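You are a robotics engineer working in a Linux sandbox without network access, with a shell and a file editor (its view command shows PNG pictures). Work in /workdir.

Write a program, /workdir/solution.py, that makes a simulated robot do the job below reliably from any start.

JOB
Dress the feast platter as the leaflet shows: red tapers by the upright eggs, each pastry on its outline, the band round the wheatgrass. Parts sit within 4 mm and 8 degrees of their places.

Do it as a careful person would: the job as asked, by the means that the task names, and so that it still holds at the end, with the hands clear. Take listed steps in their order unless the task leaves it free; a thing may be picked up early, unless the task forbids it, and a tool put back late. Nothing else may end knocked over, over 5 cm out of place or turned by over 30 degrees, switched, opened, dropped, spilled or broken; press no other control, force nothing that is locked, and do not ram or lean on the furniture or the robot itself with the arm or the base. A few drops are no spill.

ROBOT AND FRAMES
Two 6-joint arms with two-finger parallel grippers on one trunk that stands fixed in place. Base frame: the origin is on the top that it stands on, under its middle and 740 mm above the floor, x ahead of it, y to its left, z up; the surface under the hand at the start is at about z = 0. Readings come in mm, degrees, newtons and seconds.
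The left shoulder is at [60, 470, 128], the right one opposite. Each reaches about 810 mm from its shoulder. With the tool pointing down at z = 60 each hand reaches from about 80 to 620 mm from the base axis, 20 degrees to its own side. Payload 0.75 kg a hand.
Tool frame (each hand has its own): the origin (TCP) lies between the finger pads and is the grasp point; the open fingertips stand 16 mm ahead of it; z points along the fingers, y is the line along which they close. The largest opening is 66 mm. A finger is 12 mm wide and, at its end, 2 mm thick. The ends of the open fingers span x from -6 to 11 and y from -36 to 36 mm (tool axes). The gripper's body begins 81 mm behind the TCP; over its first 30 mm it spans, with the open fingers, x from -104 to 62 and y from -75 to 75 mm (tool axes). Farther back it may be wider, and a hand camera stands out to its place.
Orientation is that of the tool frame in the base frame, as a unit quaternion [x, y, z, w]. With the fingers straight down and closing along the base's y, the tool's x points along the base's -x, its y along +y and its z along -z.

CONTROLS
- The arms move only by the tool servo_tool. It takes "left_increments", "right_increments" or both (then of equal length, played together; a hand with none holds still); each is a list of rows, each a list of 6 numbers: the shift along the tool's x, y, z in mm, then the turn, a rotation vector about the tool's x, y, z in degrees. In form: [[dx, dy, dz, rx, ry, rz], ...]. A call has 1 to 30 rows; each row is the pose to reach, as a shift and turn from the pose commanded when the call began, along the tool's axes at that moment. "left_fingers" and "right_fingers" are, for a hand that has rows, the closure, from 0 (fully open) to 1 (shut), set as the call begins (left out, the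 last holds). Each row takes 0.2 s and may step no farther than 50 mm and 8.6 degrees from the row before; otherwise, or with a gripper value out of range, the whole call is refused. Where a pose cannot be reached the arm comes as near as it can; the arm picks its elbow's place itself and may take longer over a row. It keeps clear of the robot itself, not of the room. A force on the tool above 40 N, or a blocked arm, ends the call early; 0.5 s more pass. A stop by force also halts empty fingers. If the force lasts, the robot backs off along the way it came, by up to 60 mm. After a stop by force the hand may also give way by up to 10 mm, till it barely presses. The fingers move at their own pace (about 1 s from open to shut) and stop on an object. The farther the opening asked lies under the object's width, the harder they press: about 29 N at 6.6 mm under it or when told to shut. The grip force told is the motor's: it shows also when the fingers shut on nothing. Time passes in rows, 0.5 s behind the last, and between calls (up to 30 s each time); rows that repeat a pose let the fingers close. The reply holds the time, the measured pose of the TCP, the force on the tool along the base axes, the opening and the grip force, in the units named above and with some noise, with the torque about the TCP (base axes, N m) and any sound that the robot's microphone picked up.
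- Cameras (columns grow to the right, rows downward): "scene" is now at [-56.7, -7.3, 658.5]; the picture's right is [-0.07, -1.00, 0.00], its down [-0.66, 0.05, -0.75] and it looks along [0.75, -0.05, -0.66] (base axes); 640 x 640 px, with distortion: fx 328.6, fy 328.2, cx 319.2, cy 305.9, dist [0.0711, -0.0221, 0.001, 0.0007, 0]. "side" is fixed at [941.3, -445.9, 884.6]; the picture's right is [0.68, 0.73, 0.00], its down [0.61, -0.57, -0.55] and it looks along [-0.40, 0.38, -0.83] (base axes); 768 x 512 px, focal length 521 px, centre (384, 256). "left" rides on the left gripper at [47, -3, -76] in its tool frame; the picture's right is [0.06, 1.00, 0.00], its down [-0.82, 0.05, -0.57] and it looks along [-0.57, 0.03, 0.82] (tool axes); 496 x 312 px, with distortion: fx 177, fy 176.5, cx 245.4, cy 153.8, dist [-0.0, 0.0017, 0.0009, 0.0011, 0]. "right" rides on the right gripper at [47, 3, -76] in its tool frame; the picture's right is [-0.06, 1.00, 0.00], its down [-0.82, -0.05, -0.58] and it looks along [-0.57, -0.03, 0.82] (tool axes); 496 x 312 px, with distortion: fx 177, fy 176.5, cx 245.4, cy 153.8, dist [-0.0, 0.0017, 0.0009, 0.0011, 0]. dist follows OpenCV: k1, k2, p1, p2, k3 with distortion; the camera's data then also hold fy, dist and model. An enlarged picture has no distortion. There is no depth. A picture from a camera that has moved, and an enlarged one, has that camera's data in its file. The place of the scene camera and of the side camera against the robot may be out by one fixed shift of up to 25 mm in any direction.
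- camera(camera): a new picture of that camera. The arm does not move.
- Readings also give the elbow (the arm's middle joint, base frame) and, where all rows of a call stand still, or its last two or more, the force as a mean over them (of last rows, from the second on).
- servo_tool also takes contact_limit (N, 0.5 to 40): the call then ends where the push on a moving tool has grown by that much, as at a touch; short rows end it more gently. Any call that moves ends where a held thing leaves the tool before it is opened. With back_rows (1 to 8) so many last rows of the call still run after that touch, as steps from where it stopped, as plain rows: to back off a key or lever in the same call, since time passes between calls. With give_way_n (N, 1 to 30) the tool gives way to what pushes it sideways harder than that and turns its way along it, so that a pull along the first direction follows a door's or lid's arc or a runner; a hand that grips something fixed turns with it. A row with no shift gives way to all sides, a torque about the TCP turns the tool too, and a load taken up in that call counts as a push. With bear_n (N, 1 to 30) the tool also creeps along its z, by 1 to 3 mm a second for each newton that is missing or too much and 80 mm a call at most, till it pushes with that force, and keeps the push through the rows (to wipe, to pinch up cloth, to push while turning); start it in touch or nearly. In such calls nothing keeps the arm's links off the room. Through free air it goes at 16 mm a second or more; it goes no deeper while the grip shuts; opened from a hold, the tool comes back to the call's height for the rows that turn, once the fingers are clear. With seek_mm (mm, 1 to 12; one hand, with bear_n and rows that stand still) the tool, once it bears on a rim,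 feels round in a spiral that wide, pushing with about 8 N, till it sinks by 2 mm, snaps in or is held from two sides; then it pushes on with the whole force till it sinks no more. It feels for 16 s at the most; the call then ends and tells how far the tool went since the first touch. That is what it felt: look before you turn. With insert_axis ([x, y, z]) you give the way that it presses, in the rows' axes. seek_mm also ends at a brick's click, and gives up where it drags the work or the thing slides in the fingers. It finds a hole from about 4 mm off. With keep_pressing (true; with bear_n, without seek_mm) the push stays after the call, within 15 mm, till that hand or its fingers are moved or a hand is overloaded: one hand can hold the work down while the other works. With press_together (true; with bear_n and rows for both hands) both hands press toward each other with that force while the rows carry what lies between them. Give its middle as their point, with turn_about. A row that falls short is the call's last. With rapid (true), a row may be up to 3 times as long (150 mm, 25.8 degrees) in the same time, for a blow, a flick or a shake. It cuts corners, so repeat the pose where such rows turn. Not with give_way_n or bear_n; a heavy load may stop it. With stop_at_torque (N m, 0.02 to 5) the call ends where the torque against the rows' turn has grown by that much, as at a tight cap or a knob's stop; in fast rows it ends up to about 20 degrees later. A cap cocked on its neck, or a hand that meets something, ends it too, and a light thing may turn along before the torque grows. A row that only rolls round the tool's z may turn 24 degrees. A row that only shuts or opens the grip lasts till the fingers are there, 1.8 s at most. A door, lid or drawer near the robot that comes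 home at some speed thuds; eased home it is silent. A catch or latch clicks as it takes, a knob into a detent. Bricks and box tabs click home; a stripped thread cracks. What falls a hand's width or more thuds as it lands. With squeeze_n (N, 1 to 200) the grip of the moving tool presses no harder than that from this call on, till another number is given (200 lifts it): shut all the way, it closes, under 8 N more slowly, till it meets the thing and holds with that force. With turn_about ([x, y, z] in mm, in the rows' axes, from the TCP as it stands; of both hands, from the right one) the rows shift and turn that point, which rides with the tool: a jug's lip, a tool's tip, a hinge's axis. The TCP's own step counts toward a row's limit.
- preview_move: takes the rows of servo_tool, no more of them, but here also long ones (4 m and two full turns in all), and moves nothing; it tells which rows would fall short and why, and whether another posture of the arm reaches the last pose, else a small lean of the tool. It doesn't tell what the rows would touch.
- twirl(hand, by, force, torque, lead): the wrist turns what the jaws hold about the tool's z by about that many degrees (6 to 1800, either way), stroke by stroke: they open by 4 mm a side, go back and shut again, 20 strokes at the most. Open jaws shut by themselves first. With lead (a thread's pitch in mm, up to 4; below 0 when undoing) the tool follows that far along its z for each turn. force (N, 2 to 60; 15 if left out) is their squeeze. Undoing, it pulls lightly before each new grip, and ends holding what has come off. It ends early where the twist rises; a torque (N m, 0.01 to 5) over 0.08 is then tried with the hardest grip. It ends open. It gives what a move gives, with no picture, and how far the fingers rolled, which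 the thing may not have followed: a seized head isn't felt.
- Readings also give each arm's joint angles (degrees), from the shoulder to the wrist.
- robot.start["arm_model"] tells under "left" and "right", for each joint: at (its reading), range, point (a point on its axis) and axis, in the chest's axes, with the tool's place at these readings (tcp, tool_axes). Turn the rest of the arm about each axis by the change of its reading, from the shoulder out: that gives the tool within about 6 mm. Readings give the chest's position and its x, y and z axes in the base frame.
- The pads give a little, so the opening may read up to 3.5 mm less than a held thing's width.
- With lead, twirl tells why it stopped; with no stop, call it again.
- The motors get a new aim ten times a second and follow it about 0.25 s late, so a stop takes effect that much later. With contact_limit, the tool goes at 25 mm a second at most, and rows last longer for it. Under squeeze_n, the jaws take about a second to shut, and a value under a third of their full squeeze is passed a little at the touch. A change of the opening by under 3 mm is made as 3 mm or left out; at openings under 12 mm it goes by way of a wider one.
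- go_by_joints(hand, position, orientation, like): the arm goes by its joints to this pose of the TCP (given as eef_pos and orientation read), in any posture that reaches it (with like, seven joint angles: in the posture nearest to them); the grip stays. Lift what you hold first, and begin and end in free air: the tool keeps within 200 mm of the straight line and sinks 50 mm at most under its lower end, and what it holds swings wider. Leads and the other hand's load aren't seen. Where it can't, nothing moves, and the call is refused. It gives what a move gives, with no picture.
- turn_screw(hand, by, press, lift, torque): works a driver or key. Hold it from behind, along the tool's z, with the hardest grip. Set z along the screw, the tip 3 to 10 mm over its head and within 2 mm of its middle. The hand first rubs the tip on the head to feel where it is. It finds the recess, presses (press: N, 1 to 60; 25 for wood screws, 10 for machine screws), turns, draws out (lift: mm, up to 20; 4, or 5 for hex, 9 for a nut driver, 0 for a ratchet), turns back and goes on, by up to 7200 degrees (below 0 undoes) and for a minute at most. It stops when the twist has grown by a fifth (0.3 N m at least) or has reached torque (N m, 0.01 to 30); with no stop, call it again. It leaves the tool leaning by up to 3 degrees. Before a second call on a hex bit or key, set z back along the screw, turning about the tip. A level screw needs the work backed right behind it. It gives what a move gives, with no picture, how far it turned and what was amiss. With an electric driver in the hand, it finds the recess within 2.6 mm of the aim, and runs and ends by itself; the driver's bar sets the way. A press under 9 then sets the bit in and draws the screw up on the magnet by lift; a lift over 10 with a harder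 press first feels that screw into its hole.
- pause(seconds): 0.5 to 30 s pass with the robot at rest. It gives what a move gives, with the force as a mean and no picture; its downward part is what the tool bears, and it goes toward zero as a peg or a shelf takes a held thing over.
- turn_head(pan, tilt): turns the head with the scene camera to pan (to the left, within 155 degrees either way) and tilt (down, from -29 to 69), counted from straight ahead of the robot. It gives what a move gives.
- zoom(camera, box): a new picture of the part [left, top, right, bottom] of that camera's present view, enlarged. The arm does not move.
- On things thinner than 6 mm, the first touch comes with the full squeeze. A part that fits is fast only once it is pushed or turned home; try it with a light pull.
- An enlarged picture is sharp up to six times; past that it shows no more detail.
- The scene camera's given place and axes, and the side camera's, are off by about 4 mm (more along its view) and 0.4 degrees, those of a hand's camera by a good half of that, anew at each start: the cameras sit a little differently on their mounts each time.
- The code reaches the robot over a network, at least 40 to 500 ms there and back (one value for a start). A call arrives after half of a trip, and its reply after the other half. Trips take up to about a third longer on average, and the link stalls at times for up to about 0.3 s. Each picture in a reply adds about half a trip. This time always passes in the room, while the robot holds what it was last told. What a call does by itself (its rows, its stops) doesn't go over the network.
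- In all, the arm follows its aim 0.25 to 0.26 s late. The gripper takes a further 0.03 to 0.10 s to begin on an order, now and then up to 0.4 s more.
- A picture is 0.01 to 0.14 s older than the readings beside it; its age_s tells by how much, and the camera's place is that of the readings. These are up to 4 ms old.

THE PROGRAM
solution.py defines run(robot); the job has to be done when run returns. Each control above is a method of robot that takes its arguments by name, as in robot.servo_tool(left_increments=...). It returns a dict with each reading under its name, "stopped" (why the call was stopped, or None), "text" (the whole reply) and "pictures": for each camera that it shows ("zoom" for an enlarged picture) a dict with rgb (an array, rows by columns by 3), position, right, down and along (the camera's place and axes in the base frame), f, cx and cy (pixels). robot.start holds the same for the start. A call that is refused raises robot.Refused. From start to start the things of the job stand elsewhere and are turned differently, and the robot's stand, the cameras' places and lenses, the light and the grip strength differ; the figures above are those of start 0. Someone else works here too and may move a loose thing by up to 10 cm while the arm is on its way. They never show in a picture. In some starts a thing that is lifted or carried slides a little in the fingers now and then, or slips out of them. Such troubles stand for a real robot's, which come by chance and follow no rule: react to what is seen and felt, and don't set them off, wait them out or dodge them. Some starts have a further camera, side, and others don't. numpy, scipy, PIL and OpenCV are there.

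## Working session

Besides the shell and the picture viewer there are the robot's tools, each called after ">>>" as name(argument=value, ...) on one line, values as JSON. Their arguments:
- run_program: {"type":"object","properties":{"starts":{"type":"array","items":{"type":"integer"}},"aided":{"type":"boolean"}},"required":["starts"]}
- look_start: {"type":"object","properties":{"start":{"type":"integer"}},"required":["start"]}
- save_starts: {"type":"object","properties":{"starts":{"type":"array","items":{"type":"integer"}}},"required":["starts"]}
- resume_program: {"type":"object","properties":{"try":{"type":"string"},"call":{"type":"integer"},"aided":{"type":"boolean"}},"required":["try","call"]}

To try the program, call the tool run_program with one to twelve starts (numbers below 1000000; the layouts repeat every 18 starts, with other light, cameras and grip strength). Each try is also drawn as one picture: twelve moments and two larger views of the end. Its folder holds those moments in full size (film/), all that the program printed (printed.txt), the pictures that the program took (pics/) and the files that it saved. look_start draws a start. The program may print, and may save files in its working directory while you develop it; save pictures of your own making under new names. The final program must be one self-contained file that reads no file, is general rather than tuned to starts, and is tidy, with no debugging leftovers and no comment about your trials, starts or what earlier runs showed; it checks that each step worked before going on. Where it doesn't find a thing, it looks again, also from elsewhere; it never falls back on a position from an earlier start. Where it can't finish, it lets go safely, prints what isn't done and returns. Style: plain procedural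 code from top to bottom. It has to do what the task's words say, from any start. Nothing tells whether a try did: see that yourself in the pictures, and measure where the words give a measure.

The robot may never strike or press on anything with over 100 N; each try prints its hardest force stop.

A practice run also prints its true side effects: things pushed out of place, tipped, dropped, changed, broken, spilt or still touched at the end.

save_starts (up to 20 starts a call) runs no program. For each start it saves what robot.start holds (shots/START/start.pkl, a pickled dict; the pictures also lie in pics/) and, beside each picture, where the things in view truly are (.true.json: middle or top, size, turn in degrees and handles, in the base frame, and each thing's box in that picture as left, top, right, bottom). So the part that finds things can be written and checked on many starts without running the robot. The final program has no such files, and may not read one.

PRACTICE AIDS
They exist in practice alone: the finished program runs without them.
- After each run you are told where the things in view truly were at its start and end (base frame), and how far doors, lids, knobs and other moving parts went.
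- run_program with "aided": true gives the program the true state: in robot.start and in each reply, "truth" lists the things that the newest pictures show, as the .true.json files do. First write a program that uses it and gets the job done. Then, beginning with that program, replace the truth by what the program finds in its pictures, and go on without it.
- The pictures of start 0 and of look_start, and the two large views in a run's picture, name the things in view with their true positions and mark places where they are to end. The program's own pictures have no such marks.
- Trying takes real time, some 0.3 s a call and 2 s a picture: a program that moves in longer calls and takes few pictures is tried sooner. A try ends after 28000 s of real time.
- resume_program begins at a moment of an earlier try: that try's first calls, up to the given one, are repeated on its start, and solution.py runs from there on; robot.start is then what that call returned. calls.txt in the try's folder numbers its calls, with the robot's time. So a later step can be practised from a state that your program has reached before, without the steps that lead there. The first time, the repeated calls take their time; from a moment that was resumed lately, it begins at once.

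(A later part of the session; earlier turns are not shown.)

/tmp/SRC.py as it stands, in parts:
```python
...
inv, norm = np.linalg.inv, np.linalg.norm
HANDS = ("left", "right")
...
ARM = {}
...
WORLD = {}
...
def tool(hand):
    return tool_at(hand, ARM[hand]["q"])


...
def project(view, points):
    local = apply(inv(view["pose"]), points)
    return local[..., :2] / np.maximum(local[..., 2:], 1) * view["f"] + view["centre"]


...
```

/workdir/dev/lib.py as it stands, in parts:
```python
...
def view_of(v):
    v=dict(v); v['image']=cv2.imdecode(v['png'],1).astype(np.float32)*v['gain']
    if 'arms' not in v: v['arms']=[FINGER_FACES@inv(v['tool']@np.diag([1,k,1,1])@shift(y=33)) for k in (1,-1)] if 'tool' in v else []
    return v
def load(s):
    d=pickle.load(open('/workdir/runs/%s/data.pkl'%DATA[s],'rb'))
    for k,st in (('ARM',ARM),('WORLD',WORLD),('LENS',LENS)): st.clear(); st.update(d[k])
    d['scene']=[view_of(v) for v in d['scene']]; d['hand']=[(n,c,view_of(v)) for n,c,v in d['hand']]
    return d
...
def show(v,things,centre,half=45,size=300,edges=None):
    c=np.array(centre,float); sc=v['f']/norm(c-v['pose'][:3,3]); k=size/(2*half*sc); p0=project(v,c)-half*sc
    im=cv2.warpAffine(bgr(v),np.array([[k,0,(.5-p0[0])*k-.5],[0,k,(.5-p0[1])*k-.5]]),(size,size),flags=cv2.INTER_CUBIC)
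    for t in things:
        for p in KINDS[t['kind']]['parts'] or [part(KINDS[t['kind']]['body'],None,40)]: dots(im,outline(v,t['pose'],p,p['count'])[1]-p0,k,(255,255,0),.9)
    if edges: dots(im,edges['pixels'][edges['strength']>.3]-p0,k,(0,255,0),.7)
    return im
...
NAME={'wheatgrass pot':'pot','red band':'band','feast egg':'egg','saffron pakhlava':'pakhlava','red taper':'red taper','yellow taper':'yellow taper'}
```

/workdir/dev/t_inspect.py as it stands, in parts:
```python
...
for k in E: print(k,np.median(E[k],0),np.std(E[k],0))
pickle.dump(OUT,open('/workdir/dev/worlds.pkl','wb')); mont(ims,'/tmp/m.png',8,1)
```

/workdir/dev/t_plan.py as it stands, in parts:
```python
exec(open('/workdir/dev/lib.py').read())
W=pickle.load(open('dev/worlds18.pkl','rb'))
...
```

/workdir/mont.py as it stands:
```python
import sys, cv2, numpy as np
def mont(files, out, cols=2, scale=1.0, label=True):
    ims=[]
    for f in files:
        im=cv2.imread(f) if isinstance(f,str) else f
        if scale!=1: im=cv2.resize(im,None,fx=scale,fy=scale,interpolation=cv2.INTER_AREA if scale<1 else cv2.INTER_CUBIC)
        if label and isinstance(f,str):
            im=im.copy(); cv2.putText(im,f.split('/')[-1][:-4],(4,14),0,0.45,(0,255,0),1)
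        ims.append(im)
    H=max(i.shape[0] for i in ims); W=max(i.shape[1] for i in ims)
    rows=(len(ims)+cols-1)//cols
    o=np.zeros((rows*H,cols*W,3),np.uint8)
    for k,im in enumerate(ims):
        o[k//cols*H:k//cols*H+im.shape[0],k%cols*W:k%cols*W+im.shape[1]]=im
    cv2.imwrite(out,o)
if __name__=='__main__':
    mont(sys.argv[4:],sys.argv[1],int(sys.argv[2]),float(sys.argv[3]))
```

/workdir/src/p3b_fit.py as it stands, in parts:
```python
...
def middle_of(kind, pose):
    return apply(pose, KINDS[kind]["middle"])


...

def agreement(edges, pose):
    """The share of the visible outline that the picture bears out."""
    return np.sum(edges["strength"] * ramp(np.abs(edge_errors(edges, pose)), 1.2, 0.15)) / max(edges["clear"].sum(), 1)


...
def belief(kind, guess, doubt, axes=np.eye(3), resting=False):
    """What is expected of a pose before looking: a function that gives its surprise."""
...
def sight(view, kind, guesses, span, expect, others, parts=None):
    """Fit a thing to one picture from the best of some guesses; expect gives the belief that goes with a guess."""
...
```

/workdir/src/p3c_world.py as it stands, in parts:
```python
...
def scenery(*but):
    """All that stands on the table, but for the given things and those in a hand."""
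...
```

```bash
cd /workdir; cut -c1-170 runs/012_start0/log.txt | sed -n '7,110p'
```

```text
  63/ 37  118s ADVANCE ('pot',)
  63/ 37  118s  plan pot [ 488.7 -394.1   10.2] ('lean 25 25 open 66 66 final 1', [[1.4, 1.7], [0.0, 0.0]])
  65/ 38  124s  inspect False change [ 0.  0.  0.  0. -0.  0.]  err [ 1.7  0.2 -5.1] tilt 0/0
  65/ 38  124s LET GO <run_path>.Trouble: the pot is no longer where it was
  71/ 41  130s survey missing {} | 
  71/ 41  130s ADVANCE ('pot',)
  71/ 41  130s  plan pot [ 488.7 -394.1   10.2] ('lean 25 25 open 66 66 final 1', [[1.4, 1.7], [0.0, 0.0]])
  73/ 42  135s  inspect False change [ 0.  0.  0.  0. -0.  0.]  err [ 1.7  0.2 -5.1] tilt 0/0
  73/ 42  135s LET GO <run_path>.Trouble: the pot is no longer where it was
  79/ 45  141s survey missing {} | 
  79/ 45  141s ADVANCE ('pot',)
  79/ 45  141s  plan pot [ 488.7 -394.1   10.2] ('lean 25 25 open 66 66 final 1', [[1.4, 1.7], [0.0, 0.0]])
  81/ 46  146s  inspect True change [ 0.5 -0.6  0.4 -0.8 -0.6  3.3]  err [ 1.7  0.2 -4.7] tilt 1/0
  81/ 46  146s  plan pot [ 489.1 -394.7   10.5] ('lean 24 25 open 66 66 final 1', [[1.1, 1.7], [0.0, 0.0]])
  83/ 46  151s   settle [1.1 0.7 0.6] n 0 F [2.5 0.2 3.3]
  84/ 46  152s   settle [-0.1  0.   0.2] n 0 F [2.5 0.1 2.9]
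  85/ 46  155s   fingers {'right': (0.0, 55.8, 8.1)}
  87/ 47  159s   held True s0.35/1.0 gap 55.8 moved [ 1.9 -0.1  0.1] [-0.6  0.4  0.8]  err [ 0.9  1.8 -3.8] tilt 1/0
  87/ 47  159s  plan pot [ 488.  -392.7   98.5] ('lean 24 25 open None 66 final 1', [[0.0, 1.8], [0.0, 0.0]])
  90/ 49  164s   held True s0.52/0.5 gap 55.8 moved [-1.9 -0.1 -0. ] [ 0.3  0.7 -1.3]  err [-0.1  0.1 -4.5] tilt 1/1
  91/ 49  167s   settle [ 0.2 -0.3  0.4] n 0 F [2.3 1.2 2.2]
  92/ 50  167s   held True s0.54/0.5 gap 55.8 moved [-0.3 -0.   0.3] [ 0.2  0.  -1.3]  err [ 0.2  0.4 -5.2] tilt 0/1
  92/ 50  167s   lower 12 True [ 0.4 -0.4  0. ] 0.3 deg
  93/ 50  169s   settle [ 0.4 -0.9 -1.3] n 0 F [3.7 2.2 2.8]
  94/ 51  169s   held True s0.44/0.5 gap 55.8 moved [ 0. -0. -0.] [0.4 0.2 0. ]  err [ 0.2  0.2 -5. ] tilt 0/0
  94/ 51  169s   lower 3.5 True [ 0.1 -0.7 -1.3] 0.3 deg
  95/ 51  172s   fingers {'right': (66.0, 66.0, 0.1)}
 100/ 54  181s survey missing {} | pot 0.8/0
 103/ 57  181s survey missing {} | pot 0.8/0
 103/ 57  181s ADVANCE ('band',)
 103/ 57  181s  plan band [ 524.7 -306.9   10.5] ('lean 19 20 open 66.0 66.0 final 1', [[1.4, 1.4], [0.0, 0.0]])
 105/ 58  187s  inspect True change [-0.3  0.1  0.   0.1 -0.6  9.5]  err [ 1.3  0.  -0.6] tilt 1/0
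 105/ 58  187s  plan band [ 524.3 -306.8   10.6] ('lean 20 20 open 66.0 66.0 final 1', [[1.3, 1.4], [0.0, 0.0]])
 108/ 58  192s   settle [-0.1  0.5  0.2] n 1 F [-7.3 -2.8 -1.3]
 112/ 58  196s   settle [0.9 0.  1.3] n 3 F [-6.1 -1.5 -1.3]
 113/ 58  200s   fingers {'right': (0.0, 53.0, 5.3)}
 116/ 60  202s   held True r0.65/0.9 s0.53/0.5 gap 53.0 moved [-1.3 -0.4  2.4] [ 0.4 -3.7 -1.2]  err [ 3.4  0.2 -2.6] tilt 4/0
 116/ 60  202s  plan band [ 524.8 -305.6   86.6] ('lean 20 16 open None 66.0 final 0', [[0.0, 0.7, 0.9, 1.6], [0.0, 0.0, 0.0, 0.0]])
 120/ 63  208s   held True r0.63/0.9 s0.44/0.9 gap 53.0 moved [ 0.5  0.3 -0.7] [-0.4  0.6 -0.2]  err [ 2.5  1.4 -2.7] tilt 0/3
 122/ 63  212s   settle [0.3 0.4 0.3] n 1 F [ 5.3 -1.2  1.7]
 124/ 65  212s   held True r0.64/0.9 s0.47/0.9 gap 53.0 moved [ 0.1 -0.3 -0.6] [-0.2  1.4  0.9]  err [ 2.6  1.3 -1.3] tilt 1/3
 124/ 65  212s   lower 69 True [0.7 0.1 0.9] 1.5 deg
 127/ 65  217s   settle [-0.   0.8  0.5] n 2 F [-5.5  2.4 -1.3]
 129/ 67  217s   held True r0.69/0.9 s0.49/0.9 gap 53.0 moved [0.3 0.2 0.1] [-0.2 -0.4 -0.9]  err [ 1.9  1.4 -1.5] tilt 0/2
 129/ 67  217s   lower 2.5 True [-0.1  0.5  0.2] 0.3 deg
 130/ 67  220s   fingers {'right': (66.0, 66.0, 0.0)}
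 135/ 70  228s survey missing {} | pot 0.8/0
 135/ 70  228s ADVANCE ('band',)
 135/ 70  228s  plan band [ 570.6 -571.7    0.6] ('lean 19 20 open 66.0 66.0 final 1', [[1.2, 1.4], [0.0, 0.0]])
 137/ 71  233s  inspect True change [ 0.5  0.1 -0.2 -0.2  0.9  7.2]  err [ 2.2  0.6 -0.7] tilt 0/0
 137/ 71  233s  plan band [ 570.2 -571.3    0.5] ('lean 20 20 open 66.0 66.0 final 1', [[1.0, 1.4], [0.0, 0.0]])
 140/ 71  238s   settle [-1.   0.4 -1.8] n 1 F [-6.7  0.3 -2.1]
 141/ 71  239s   settle [-0.2 -0.7  0.1] n 0 F [2.2 0.6 3. ]
 142/ 71  242s   fingers {'right': (0.0, 55.1, 4.4)}
 145/ 73  246s   held True r0.57/1.0 s0.43/0.7 gap 55.1 moved [-0.8 -0.2 -0.3] [ 1.5 -2.4  0.2]  err [ 3.  -0.4 -0.1] tilt 2/0
 145/ 73  246s  plan band [ 571.1 -572.6   81.1] ('lean 19 17 open None 66.0 final 1', [[0.0, 4.3], [0.0, 0.0]])
 150/ 76  254s   held True r0.62/1.0 s0.57/0.5 gap 55.1 moved [ 0.7 -0.3  1. ] [-2.3  1.   1.8]  err [ 1.3  0.2 -1. ] tilt 3/3
 152/ 76  258s   settle [-0.  -0.3 -0.9] n 1 F [-4.6 -4.4 -5. ]
 154/ 78  258s   held True r0.65/1.0 s0.60/0.5 gap 55.1 moved [-0.5  0.3 -0.5] [ 1.6 -0.2 -0.6]  err [ 1.   0.2 -1.5] tilt 1/1
 154/ 78  258s   lower 69 True [ 0.2 -0.  -0.3] 1.4 deg
 156/ 78  263s   settle [-0.   0.6  1.1] n 1 F [1.9 1.7 1.1]
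 158/ 80  263s   held True r0.68/0.6 s0.65/0.4 gap 56.8 moved [ 1.2  0.2 -1.3] [ 0.1 -0.9  1.6]  err [-0.5  0.   0.3] tilt 1/0
 158/ 80  263s   lower 2.5 True [-1.4  0.1  2. ] 1.2 deg
 159/ 80  265s   fingers {'right': (66.0, 66.0, 0.0)}
 164/ 83  274s survey missing {} | pot 0.8/0 ban 2.8/1
 167/ 86  274s survey missing {} | pot 0.8/0 ban 2.8/1
 167/ 86  274s ADVANCE ('red taper', 'yellow taper')
 167/ 86  274s  plan yellow taper [ 433.3 -291.3   10.1] ('lean 1 0 open 31 25 final 1', [[0.3, 0.3], [0.0, 0.0]])
 169/ 87  280s  inspect True change [ 1.9 -1.4  0.1 -0.5 -1.1  0.3]  err [ 2.  -1.1 -1.6] tilt 2/0
 169/ 87  280s  plan yellow taper [ 435.3 -292.7   10.1] ('lean 2 0 open 31 25 final 1', [[0.1, 0.3], [0.0, 0.0]])
 171/ 87  284s   settle [-0.8  0.1 -0.6] n 0 F [1.4 0.1 3.9]
 172/ 87  286s   settle [ 0.1  0.3 -0.7] n 0 F [2.2 0.9 3.1]
 173/ 87  290s   fingers {'right': (0.0, 11.2, 7.9)}
 176/ 89  292s   held True r0.47/0.9 s0.51/0.5 gap 11.2 moved [ 1.4 -0.1 -0.2] [-0.8 -1.8 -0.8]  err [ 0.6 -0.7 -1.9] tilt 4/1
 176/ 89  292s  plan yellow taper [ 436.4 -291.9   71. ] ('lean 2 2 open None 31 final 1', [[0.0, 0.9], [0.0, 0.0]])
 180/ 92  297s   held True r0.59/1.0 gap 11.2 moved [-3.  -0.3  0.8] [ 0.4 -1.3  0. ]  err [-0.  -2.8 -2.9] tilt 1/4
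 183/ 92  302s   settle [ 0.2  0.3 -0.7] n 2 F [-1.6 -1.1 -2.4]
 185/ 94  302s   held True r0.58/0.9 gap 11.2 moved [-1.7 -0.6  0.1] [ 0.6 -1.9  0.5]  err [-0.2 -4.4 -2.6] tilt 2/5
 187/ 94  304s   settle [-0.8 -0.1 -1.4] n 1 F [-3.1 -2.5 -4. ]
 189/ 96  304s   held True r0.60/0.9 gap 11.2 moved [-1.5 -0.1  0.1] [ 0.6 -2.   0.3]  err [-0.6 -5.3 -3.4] tilt 2/6
 191/ 96  307s   settle [0.1 0.1 0.2] n 1 F [-4.1 -3.2 -4.2]
 193/ 98  307s   held True r0.61/0.9 gap 11.2 moved [0.5 0.1 0.1] [ 0.   1.3 -0. ]  err [-0.5 -5.4 -3.6] tilt 1/9
 193/ 98  307s   lower 22 False [0.2 1.6 0.2] 1.3 deg
 193/ 98  307s  plan yellow taper [ 483.3 -107.4   26.2] ('lean 7 6 open None 31 final 1', [[0.0, 0.4], [0.0, 0.0]])
 197/101  309s   held True r0.63/0.9 gap 11.2 moved [1.3 0.3 0.1] [-0.6  2.  -0.2]  err [-0.8 -4.  -3.7] tilt 2/7
 201/101  316s   settle [ 0.4 -0.5 -0.4] n 3 F [-3.8 -2.5 -4.3]
 203/103  316s   held True r0.61/0.9 gap 11.2 moved [-0.4 -0.7 -0.3] [ 0.7 -1.8 -0.2]  err [-1.1 -5.  -2.9] tilt 2/5
 206/103  319s   settle [-0.3  0.  -0.1] n 2 F [-3.8 -3.  -3.8]
 208/105  319s   held True r0.58/0.9 gap 11.2 moved [-1.   0.5  0.2] [-0.3 -0.4 -0.1]  err [-0.6 -5.8 -3.1] tilt 1/7
 212/105  324s   settle [-0.4 -0.6  0.4] n 3 F [-4.2 -2.5 -2.6]
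 214/107  324s   held True r0.58/0.9 gap 11.2 moved [-1.  -0.2  0. ] [ 0.4 -1.6 -0.4]  err [-0.4 -6.4 -3.5] tilt 2/7
 214/107  324s   lower 22 False [-0.9 -2.9  0.3] 2.1 deg
 214/107  324s  plan yellow taper [ 482.2 -111.9   26.3] ('lean 6 8 open None 31 final 1', [[0.0, 0.4], [0.0, 0.0]])
 218/110  326s   held True r0.65/1.0 gap 11.2 moved [2.5 0.7 0.4] [-0.7  4.6 -0.5]  err [-0.5 -4.  -3.8] tilt 4/9
 220/110  330s   settle [ 0.  -0.5 -1.1] n 1 F [ 0.7  0.2 -0.4]
 222/112  330s   held True r0.63/0.9 gap 11.2 moved [-2.5 -0.4 -0. ] [ 0.7 -3.7  0.2]  err [-0.3 -6.1 -2.9] tilt 4/5
 225/112  334s   settle [0.4 0.4 0.4] n 2 F [-4.  -2.8 -4. ]
 227/114  334s   held True r0.57/0.9 gap 11.2 moved [ 0.6 -0.2  0.1] [-0.2  0.9  0.1]  err [-0.6 -6.  -4.4] tilt 1/8
 229/114  337s   settle [ 0.1 -0.  -1. ] n 1 F [7.6 4.6 2.2]
 231/116  337s   held True r0.59/0.9 gap 11.2 moved [ 0.3 -0.1 -0.5] [-0.1  0.4  0.2]  err [-0.8 -5.1 -3.2] tilt 1/7
 231/116  337s   lower 22 True [ 0.1  0.5 -0.4] 0.7 deg
 234/116  341s   settle [2.  0.2 7.8] n 2 F [ 3.8  2.6 12.6]
 236/118  341s   held True r0.60/0.9 gap 11.6 moved [-0.3  0.2 -3.8] [ 0.5 -1.9  0.1]  err [-0.4 -5.9 -4.3] tilt 1/6
 239/118  345s   settle [2.1 2.2 9.4] n 2 F [-9.  -6.7  8.5]
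```

```bash
cd /workdir; cut -c1-170 runs/012_start1/log.txt | sed -n '44,80p'
```

```text
 124/ 61  225s   fingers {'right': (66.0, 65.9, 0.0)}
 130/ 64  237s survey missing {} | pot 0.7/1 ban 1.9/1
 133/ 67  237s survey missing {} | pot 0.7/1 ban 1.9/1
 133/ 67  237s ADVANCE ('red taper', 'yellow taper')
 133/ 67  237s  plan yellow taper [ 447.9 -437.8   10. ] ('lean 0 0 open 31 25 final 1', [[0.2, 0.2], [0.0, 0.0]])
 135/ 68  243s  inspect True change [ 1.5 -1.5  0.1 -0.3 -0.7 -8.4]  err [ 0.4 -0.6 -1.6] tilt 1/0
 135/ 68  243s  plan yellow taper [ 449.3 -439.4   10.1] ('lean 1 0 open 31 25 final 1', [[0.1, 0.2], [0.0, 0.0]])
 139/ 68  250s   settle [-0.5 -0.5 -0.4] n 2 F [-3.2 -0.9 -2.2]
 142/ 68  254s   settle [-0.1  0.6  0.3] n 2 F [-5.1 -0.6 -1.7]
 143/ 68  257s   fingers {'right': (0.0, 11.2, 7.8)}
 146/ 70  260s   held True r0.74/1.0 s0.85/0.6 gap 11.2 moved [ 1.   0.3 -0.3] [ 0.1 -0.7 -0.4]  err [-0.2  0.3 -1.1] tilt 2/1
 146/ 70  260s  plan yellow taper [ 449.2 -438.2   66.6] ('lean 1 1 open None 31 final 1', [[0.0, 0.9], [0.0, 0.0]])
 150/ 73  265s   held True r0.76/1.0 gap 11.2 moved [-0.3 -0.5 -1.9] [ 0.6 -2.1 -0.2]  err [ 0.  -0.3 -0.4] tilt 2/2
 152/ 73  270s   settle [-0.4  0.4 -0.2] n 1 F [-1.4  0.4 -4.8]
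 154/ 75  270s   held True r0.77/1.0 gap 11.2 moved [-1.   0.1  0.2] [ 0.  -1.8 -0.4]  err [-0.6 -0.5 -1.3] tilt 2/3
 155/ 75  272s   settle [-0.1  0.  -1.1] n 0 F [11.4 10.   0.1]
 157/ 77  272s   held True r0.78/0.9 gap 11.2 moved [ 0.8 -0.4  0.1] [ 0.3  0.8 -0.2]  err [-0.1 -0.  -0.9] tilt 0/5
 158/ 77  274s   settle [ 0.5 -0.  -1.3] n 0 F [-8.3 -8.1 -2.2]
 160/ 79  274s   held True r0.81/1.0 gap 11.2 moved [-0.7  0.2 -0.1] [ 0.1 -0.7 -0.3]  err [-0.9 -1.  -1. ] tilt 0/5
 160/ 79  274s   lower 22 False [ 0.7 -1.2 -1.3] 0.5 deg
 160/ 79  274s  plan yellow taper [ 498.3 -100.7   24.7] ('lean 4 4 open None 31 final 1', [[0.0, 0.4], [0.0, 0.0]])
 164/ 82  277s   held True r0.77/1.0 gap 11.2 moved [1.4 0.2 0.4] [-0.4  3.9 -0.2]  err [-0.3  1.1 -1.4] tilt 4/5
 170/ 82  286s   settle [0.  0.8 0.7] n 5 F [4.  3.4 1.9]
 172/ 84  286s   held True r0.77/1.0 gap 11.2 moved [-1.3 -0.  -0.5] [ 0.2 -3.6 -0.3]  err [-0.3 -0.1 -0.6] tilt 3/2
 176/ 84  292s   settle [ 0.2  0.2 -0.5] n 3 F [7.2 6.  1.7]
 178/ 86  292s   held True r0.77/1.0 gap 11.2 moved [-0.4 -0.   0.3] [ 0.2 -0.3 -0.4]  err [-0.4 -1.1 -1.6] tilt 1/4
 178/ 86  292s   lower 22 True [ 0.1 -0.4 -0.8] 0.7 deg
 181/ 86  296s   settle [1.6 1.6 7.3] n 2 F [-1.   0.  12.5]
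 183/ 88  296s   held True r0.79/0.9 gap 11.2 moved [-1.3 -0.2 -5.6] [ 0.5  1.2 -0.2]  err [-0.7 -1.6 -3.1] tilt 2/5
 186/ 88  301s   settle [1.5 1.8 7.1] n 2 F [-1.6 -1.9 12. ]
 188/ 90  301s   held True r0.80/0.9 gap 11.5 moved [-1.1 -0.2 -6. ] [-0.3 -0.9  0.4]  err [-1.  -2.2 -2.8] tilt 1/5
 188/ 90  301s   lower 4 False [ 1.3 -0.3 12.9] 1.1 deg
 188/ 90  301s  plan yellow taper [499.  -99.8  20.9] ('lean 4 4 open None 31 final 1', [[0.0, 0.5], [0.0, 0.0]])
 192/ 93  304s   held True r0.79/0.9 gap 11.2 moved [ 1.5  0.  -0.3] [-1.2  5.8  0.4]  err [-0.7 -1.  -2.7] tilt 6/7
 196/ 93  311s   settle [-0.  -0.1  0.4] n 3 F [ 0.3 -0.5 -1.1]
 198/ 95  311s   held True r0.81/0.9 gap 11.2 moved [-1.2 -0.2 -0.6] [ 0.6 -5.1  0.6]  err [-0.8 -1.8 -1.8] tilt 5/1
 200/ 95  314s   settle [-0.7  0.4 -0.8] n 1 F [-1.1 -0.7 -4.1]
```

```bash
cd /workdir; cat >> dev/lib.py <<'EOF'
def replay(path):
    """restore the state of a recorded call; look() then serves its views"""
    global look
    r=pickle.load(open(path,'rb')); d=pickle.loads(r['state'])
    ARM.clear(); ARM.update(d['ARM']); WORLD.clear(); WORLD.update(d['WORLD'])
    for t in WORLD['things']:
        if 'view' in t: t['view']=view_of(t['view'])
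    for h in HANDS:
        if ARM[h]['held'] is not None: ARM[h]['held']=WORLD['things'][ARM[h]['held']]
    r['args']=[WORLD['things'][a[1]] if isinstance(a,tuple) else a for a in d['args']]; r['off']=d['off']
    r['views']=[view_of(v) for v in r['views']]; left=list(r['views'])
    def look(robot,camera,points=None):
        c=[v for v in r['views'] if v['camera']==camera]
        if points is None or len(c)==1: return c[0]
        m=np.mean(points,0); return min(c,key=lambda v:norm(project(v,m)-np.array(v['image'].shape[1::-1])/2))
    return r
def truth_of(r,thing):
    c=[t for t in r['truth'] or [] if NAME.get(t['name'])==thing['kind']]; m=middle_of(thing['kind'],thing['pose'])
    return min(c,key=lambda t:norm(np.array(t['centre'])+r['off']-m)) if c else None
EOF
ls runs/012_start0/rec* | tr '\n' ' ' | cut -c1-1500; cat > /tmp/d.py <<'EOF'
exec(open('/workdir/dev/lib.py').read())
ims=[]
for p in sys.argv[1:]:
    r=replay(p); h=r['args'][0]; t=ARM[h]['held']; pose=tool(h)@t['in_hand']; print(truth_of(r,t))
    for v in r['views']:
        seen=sight(v,t['kind'],[pose],5,lambda _:belief(t['kind'],pose,[3,1,3,2,6,3],tool(h)[:3,:3]),scenery())
        print(v['camera'],seen['agreement'],seen['visible'])
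        ims.append(show(v,[seen],middle_of(t['kind'],pose),60 if v['camera']=='scene' else 55,500,seen['edges']))
mont(ims,'/tmp/m.png',4,1)
EOF
python3 /tmp/d.py runs/012_start0/rec0174_find_held.pkl runs/012_start0/rec0183_find_held.pkl runs/012_start1/rec0144_find_held.pkl runs/012_start1/rec0152_find_held.pkl
```

```text
runs/012_start0/rec0010_find_platter.pkl runs/012_start0/rec0010_survey.pkl runs/012_start0/rec0035_find_platter.pkl runs/012_start0/rec0036_find_platter.pkl runs/012_start0/rec0036_survey.pkl runs/012_start0/rec0059_find_platter.pkl runs/012_start0/rec0060_find_platter.pkl runs/012_start0/rec0060_survey.pkl runs/012_start0/rec0064_inspect.pkl runs/012_start0/rec0068_find_platter.pkl runs/012_start0/rec0068_survey.pkl runs/012_start0/rec0072_inspect.pkl runs/012_start0/rec0076_find_platter.pkl runs/012_start0/rec0076_survey.pkl runs/012_start0/rec0080_inspect.pkl runs/012_start0/rec0086_find_held.pkl runs/012_start0/rec0088_find_platter.pkl runs/012_start0/rec0089_find_held.pkl runs/012_start0/rec0091_find_held.pkl runs/012_start0/rec0093_find_held.pkl runs/012_start0/rec0097_find_platter.pkl runs/012_start0/rec0097_survey.pkl runs/012_start0/rec0100_find_platter.pkl runs/012_start0/rec0100_survey.pkl runs/012_start0/rec0104_inspect.pkl runs/012_start0/rec0114_find_held.pkl runs/012_start0/rec0117_find_platter.pkl runs/012_start0/rec0118_find_held.pkl runs/012_start0/rec0122_find_held.pkl runs/012_start0/rec0127_find_held.pkl runs/012_start0/rec0132_find_platter.pkl runs/012_start0/rec0132_survey.pkl runs/012_start0/rec0136_inspect.pkl runs/012_start0/rec0143_find_held.pkl runs/012_start0/rec0147_find_platter.pkl runs/012_start0/rec0148_find_held.pkl runs/012_start0/rec0152_find_held.pkl runs/012_start0/rec0156_find_held.pkl runs/012_start0/rec0161_find_platter.pkl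 runs/012_s
{'name': 'yellow taper', 'centre': [439.0, -285.0, 116.0], 'size': [12.0, 12.0, 90.0], 'yaw': 90.0, 'tilt': 1, 'foot_top_z': [70.0, 161.0]}
right 0.46659699041966396 0.9583333333333334
scene 0.5079222544068851 0.5
{'name': 'yellow taper', 'centre': [489.0, -100.0, 71.0], 'size': [12.0, 12.0, 90.0], 'yaw': 13.0, 'tilt': 5, 'foot_top_z': [26.0, 117.0]}
right 0.5666160509868506 0.9305555555555556
scene 0.6542541345309237 0.25
{'name': 'yellow taper', 'centre': [438.0, -435.0, 111.0], 'size': [12.0, 12.0, 90.0], 'yaw': 90.0, 'tilt': 1, 'foot_top_z': [66.0, 156.0]}
right 0.7377693809168667 0.9583333333333334
scene 0.8450787291340541 0.625
{'name': 'yellow taper', 'centre': [488.0, -96.0, 70.0], 'size': [12.0, 12.0, 90.0], 'yaw': 24.0, 'tilt': 3, 'foot_top_z': [24.0, 115.0]}
right 0.7567568998984475 0.9722222222222222
scene 0.8760664930445277 0.2777777777777778
```

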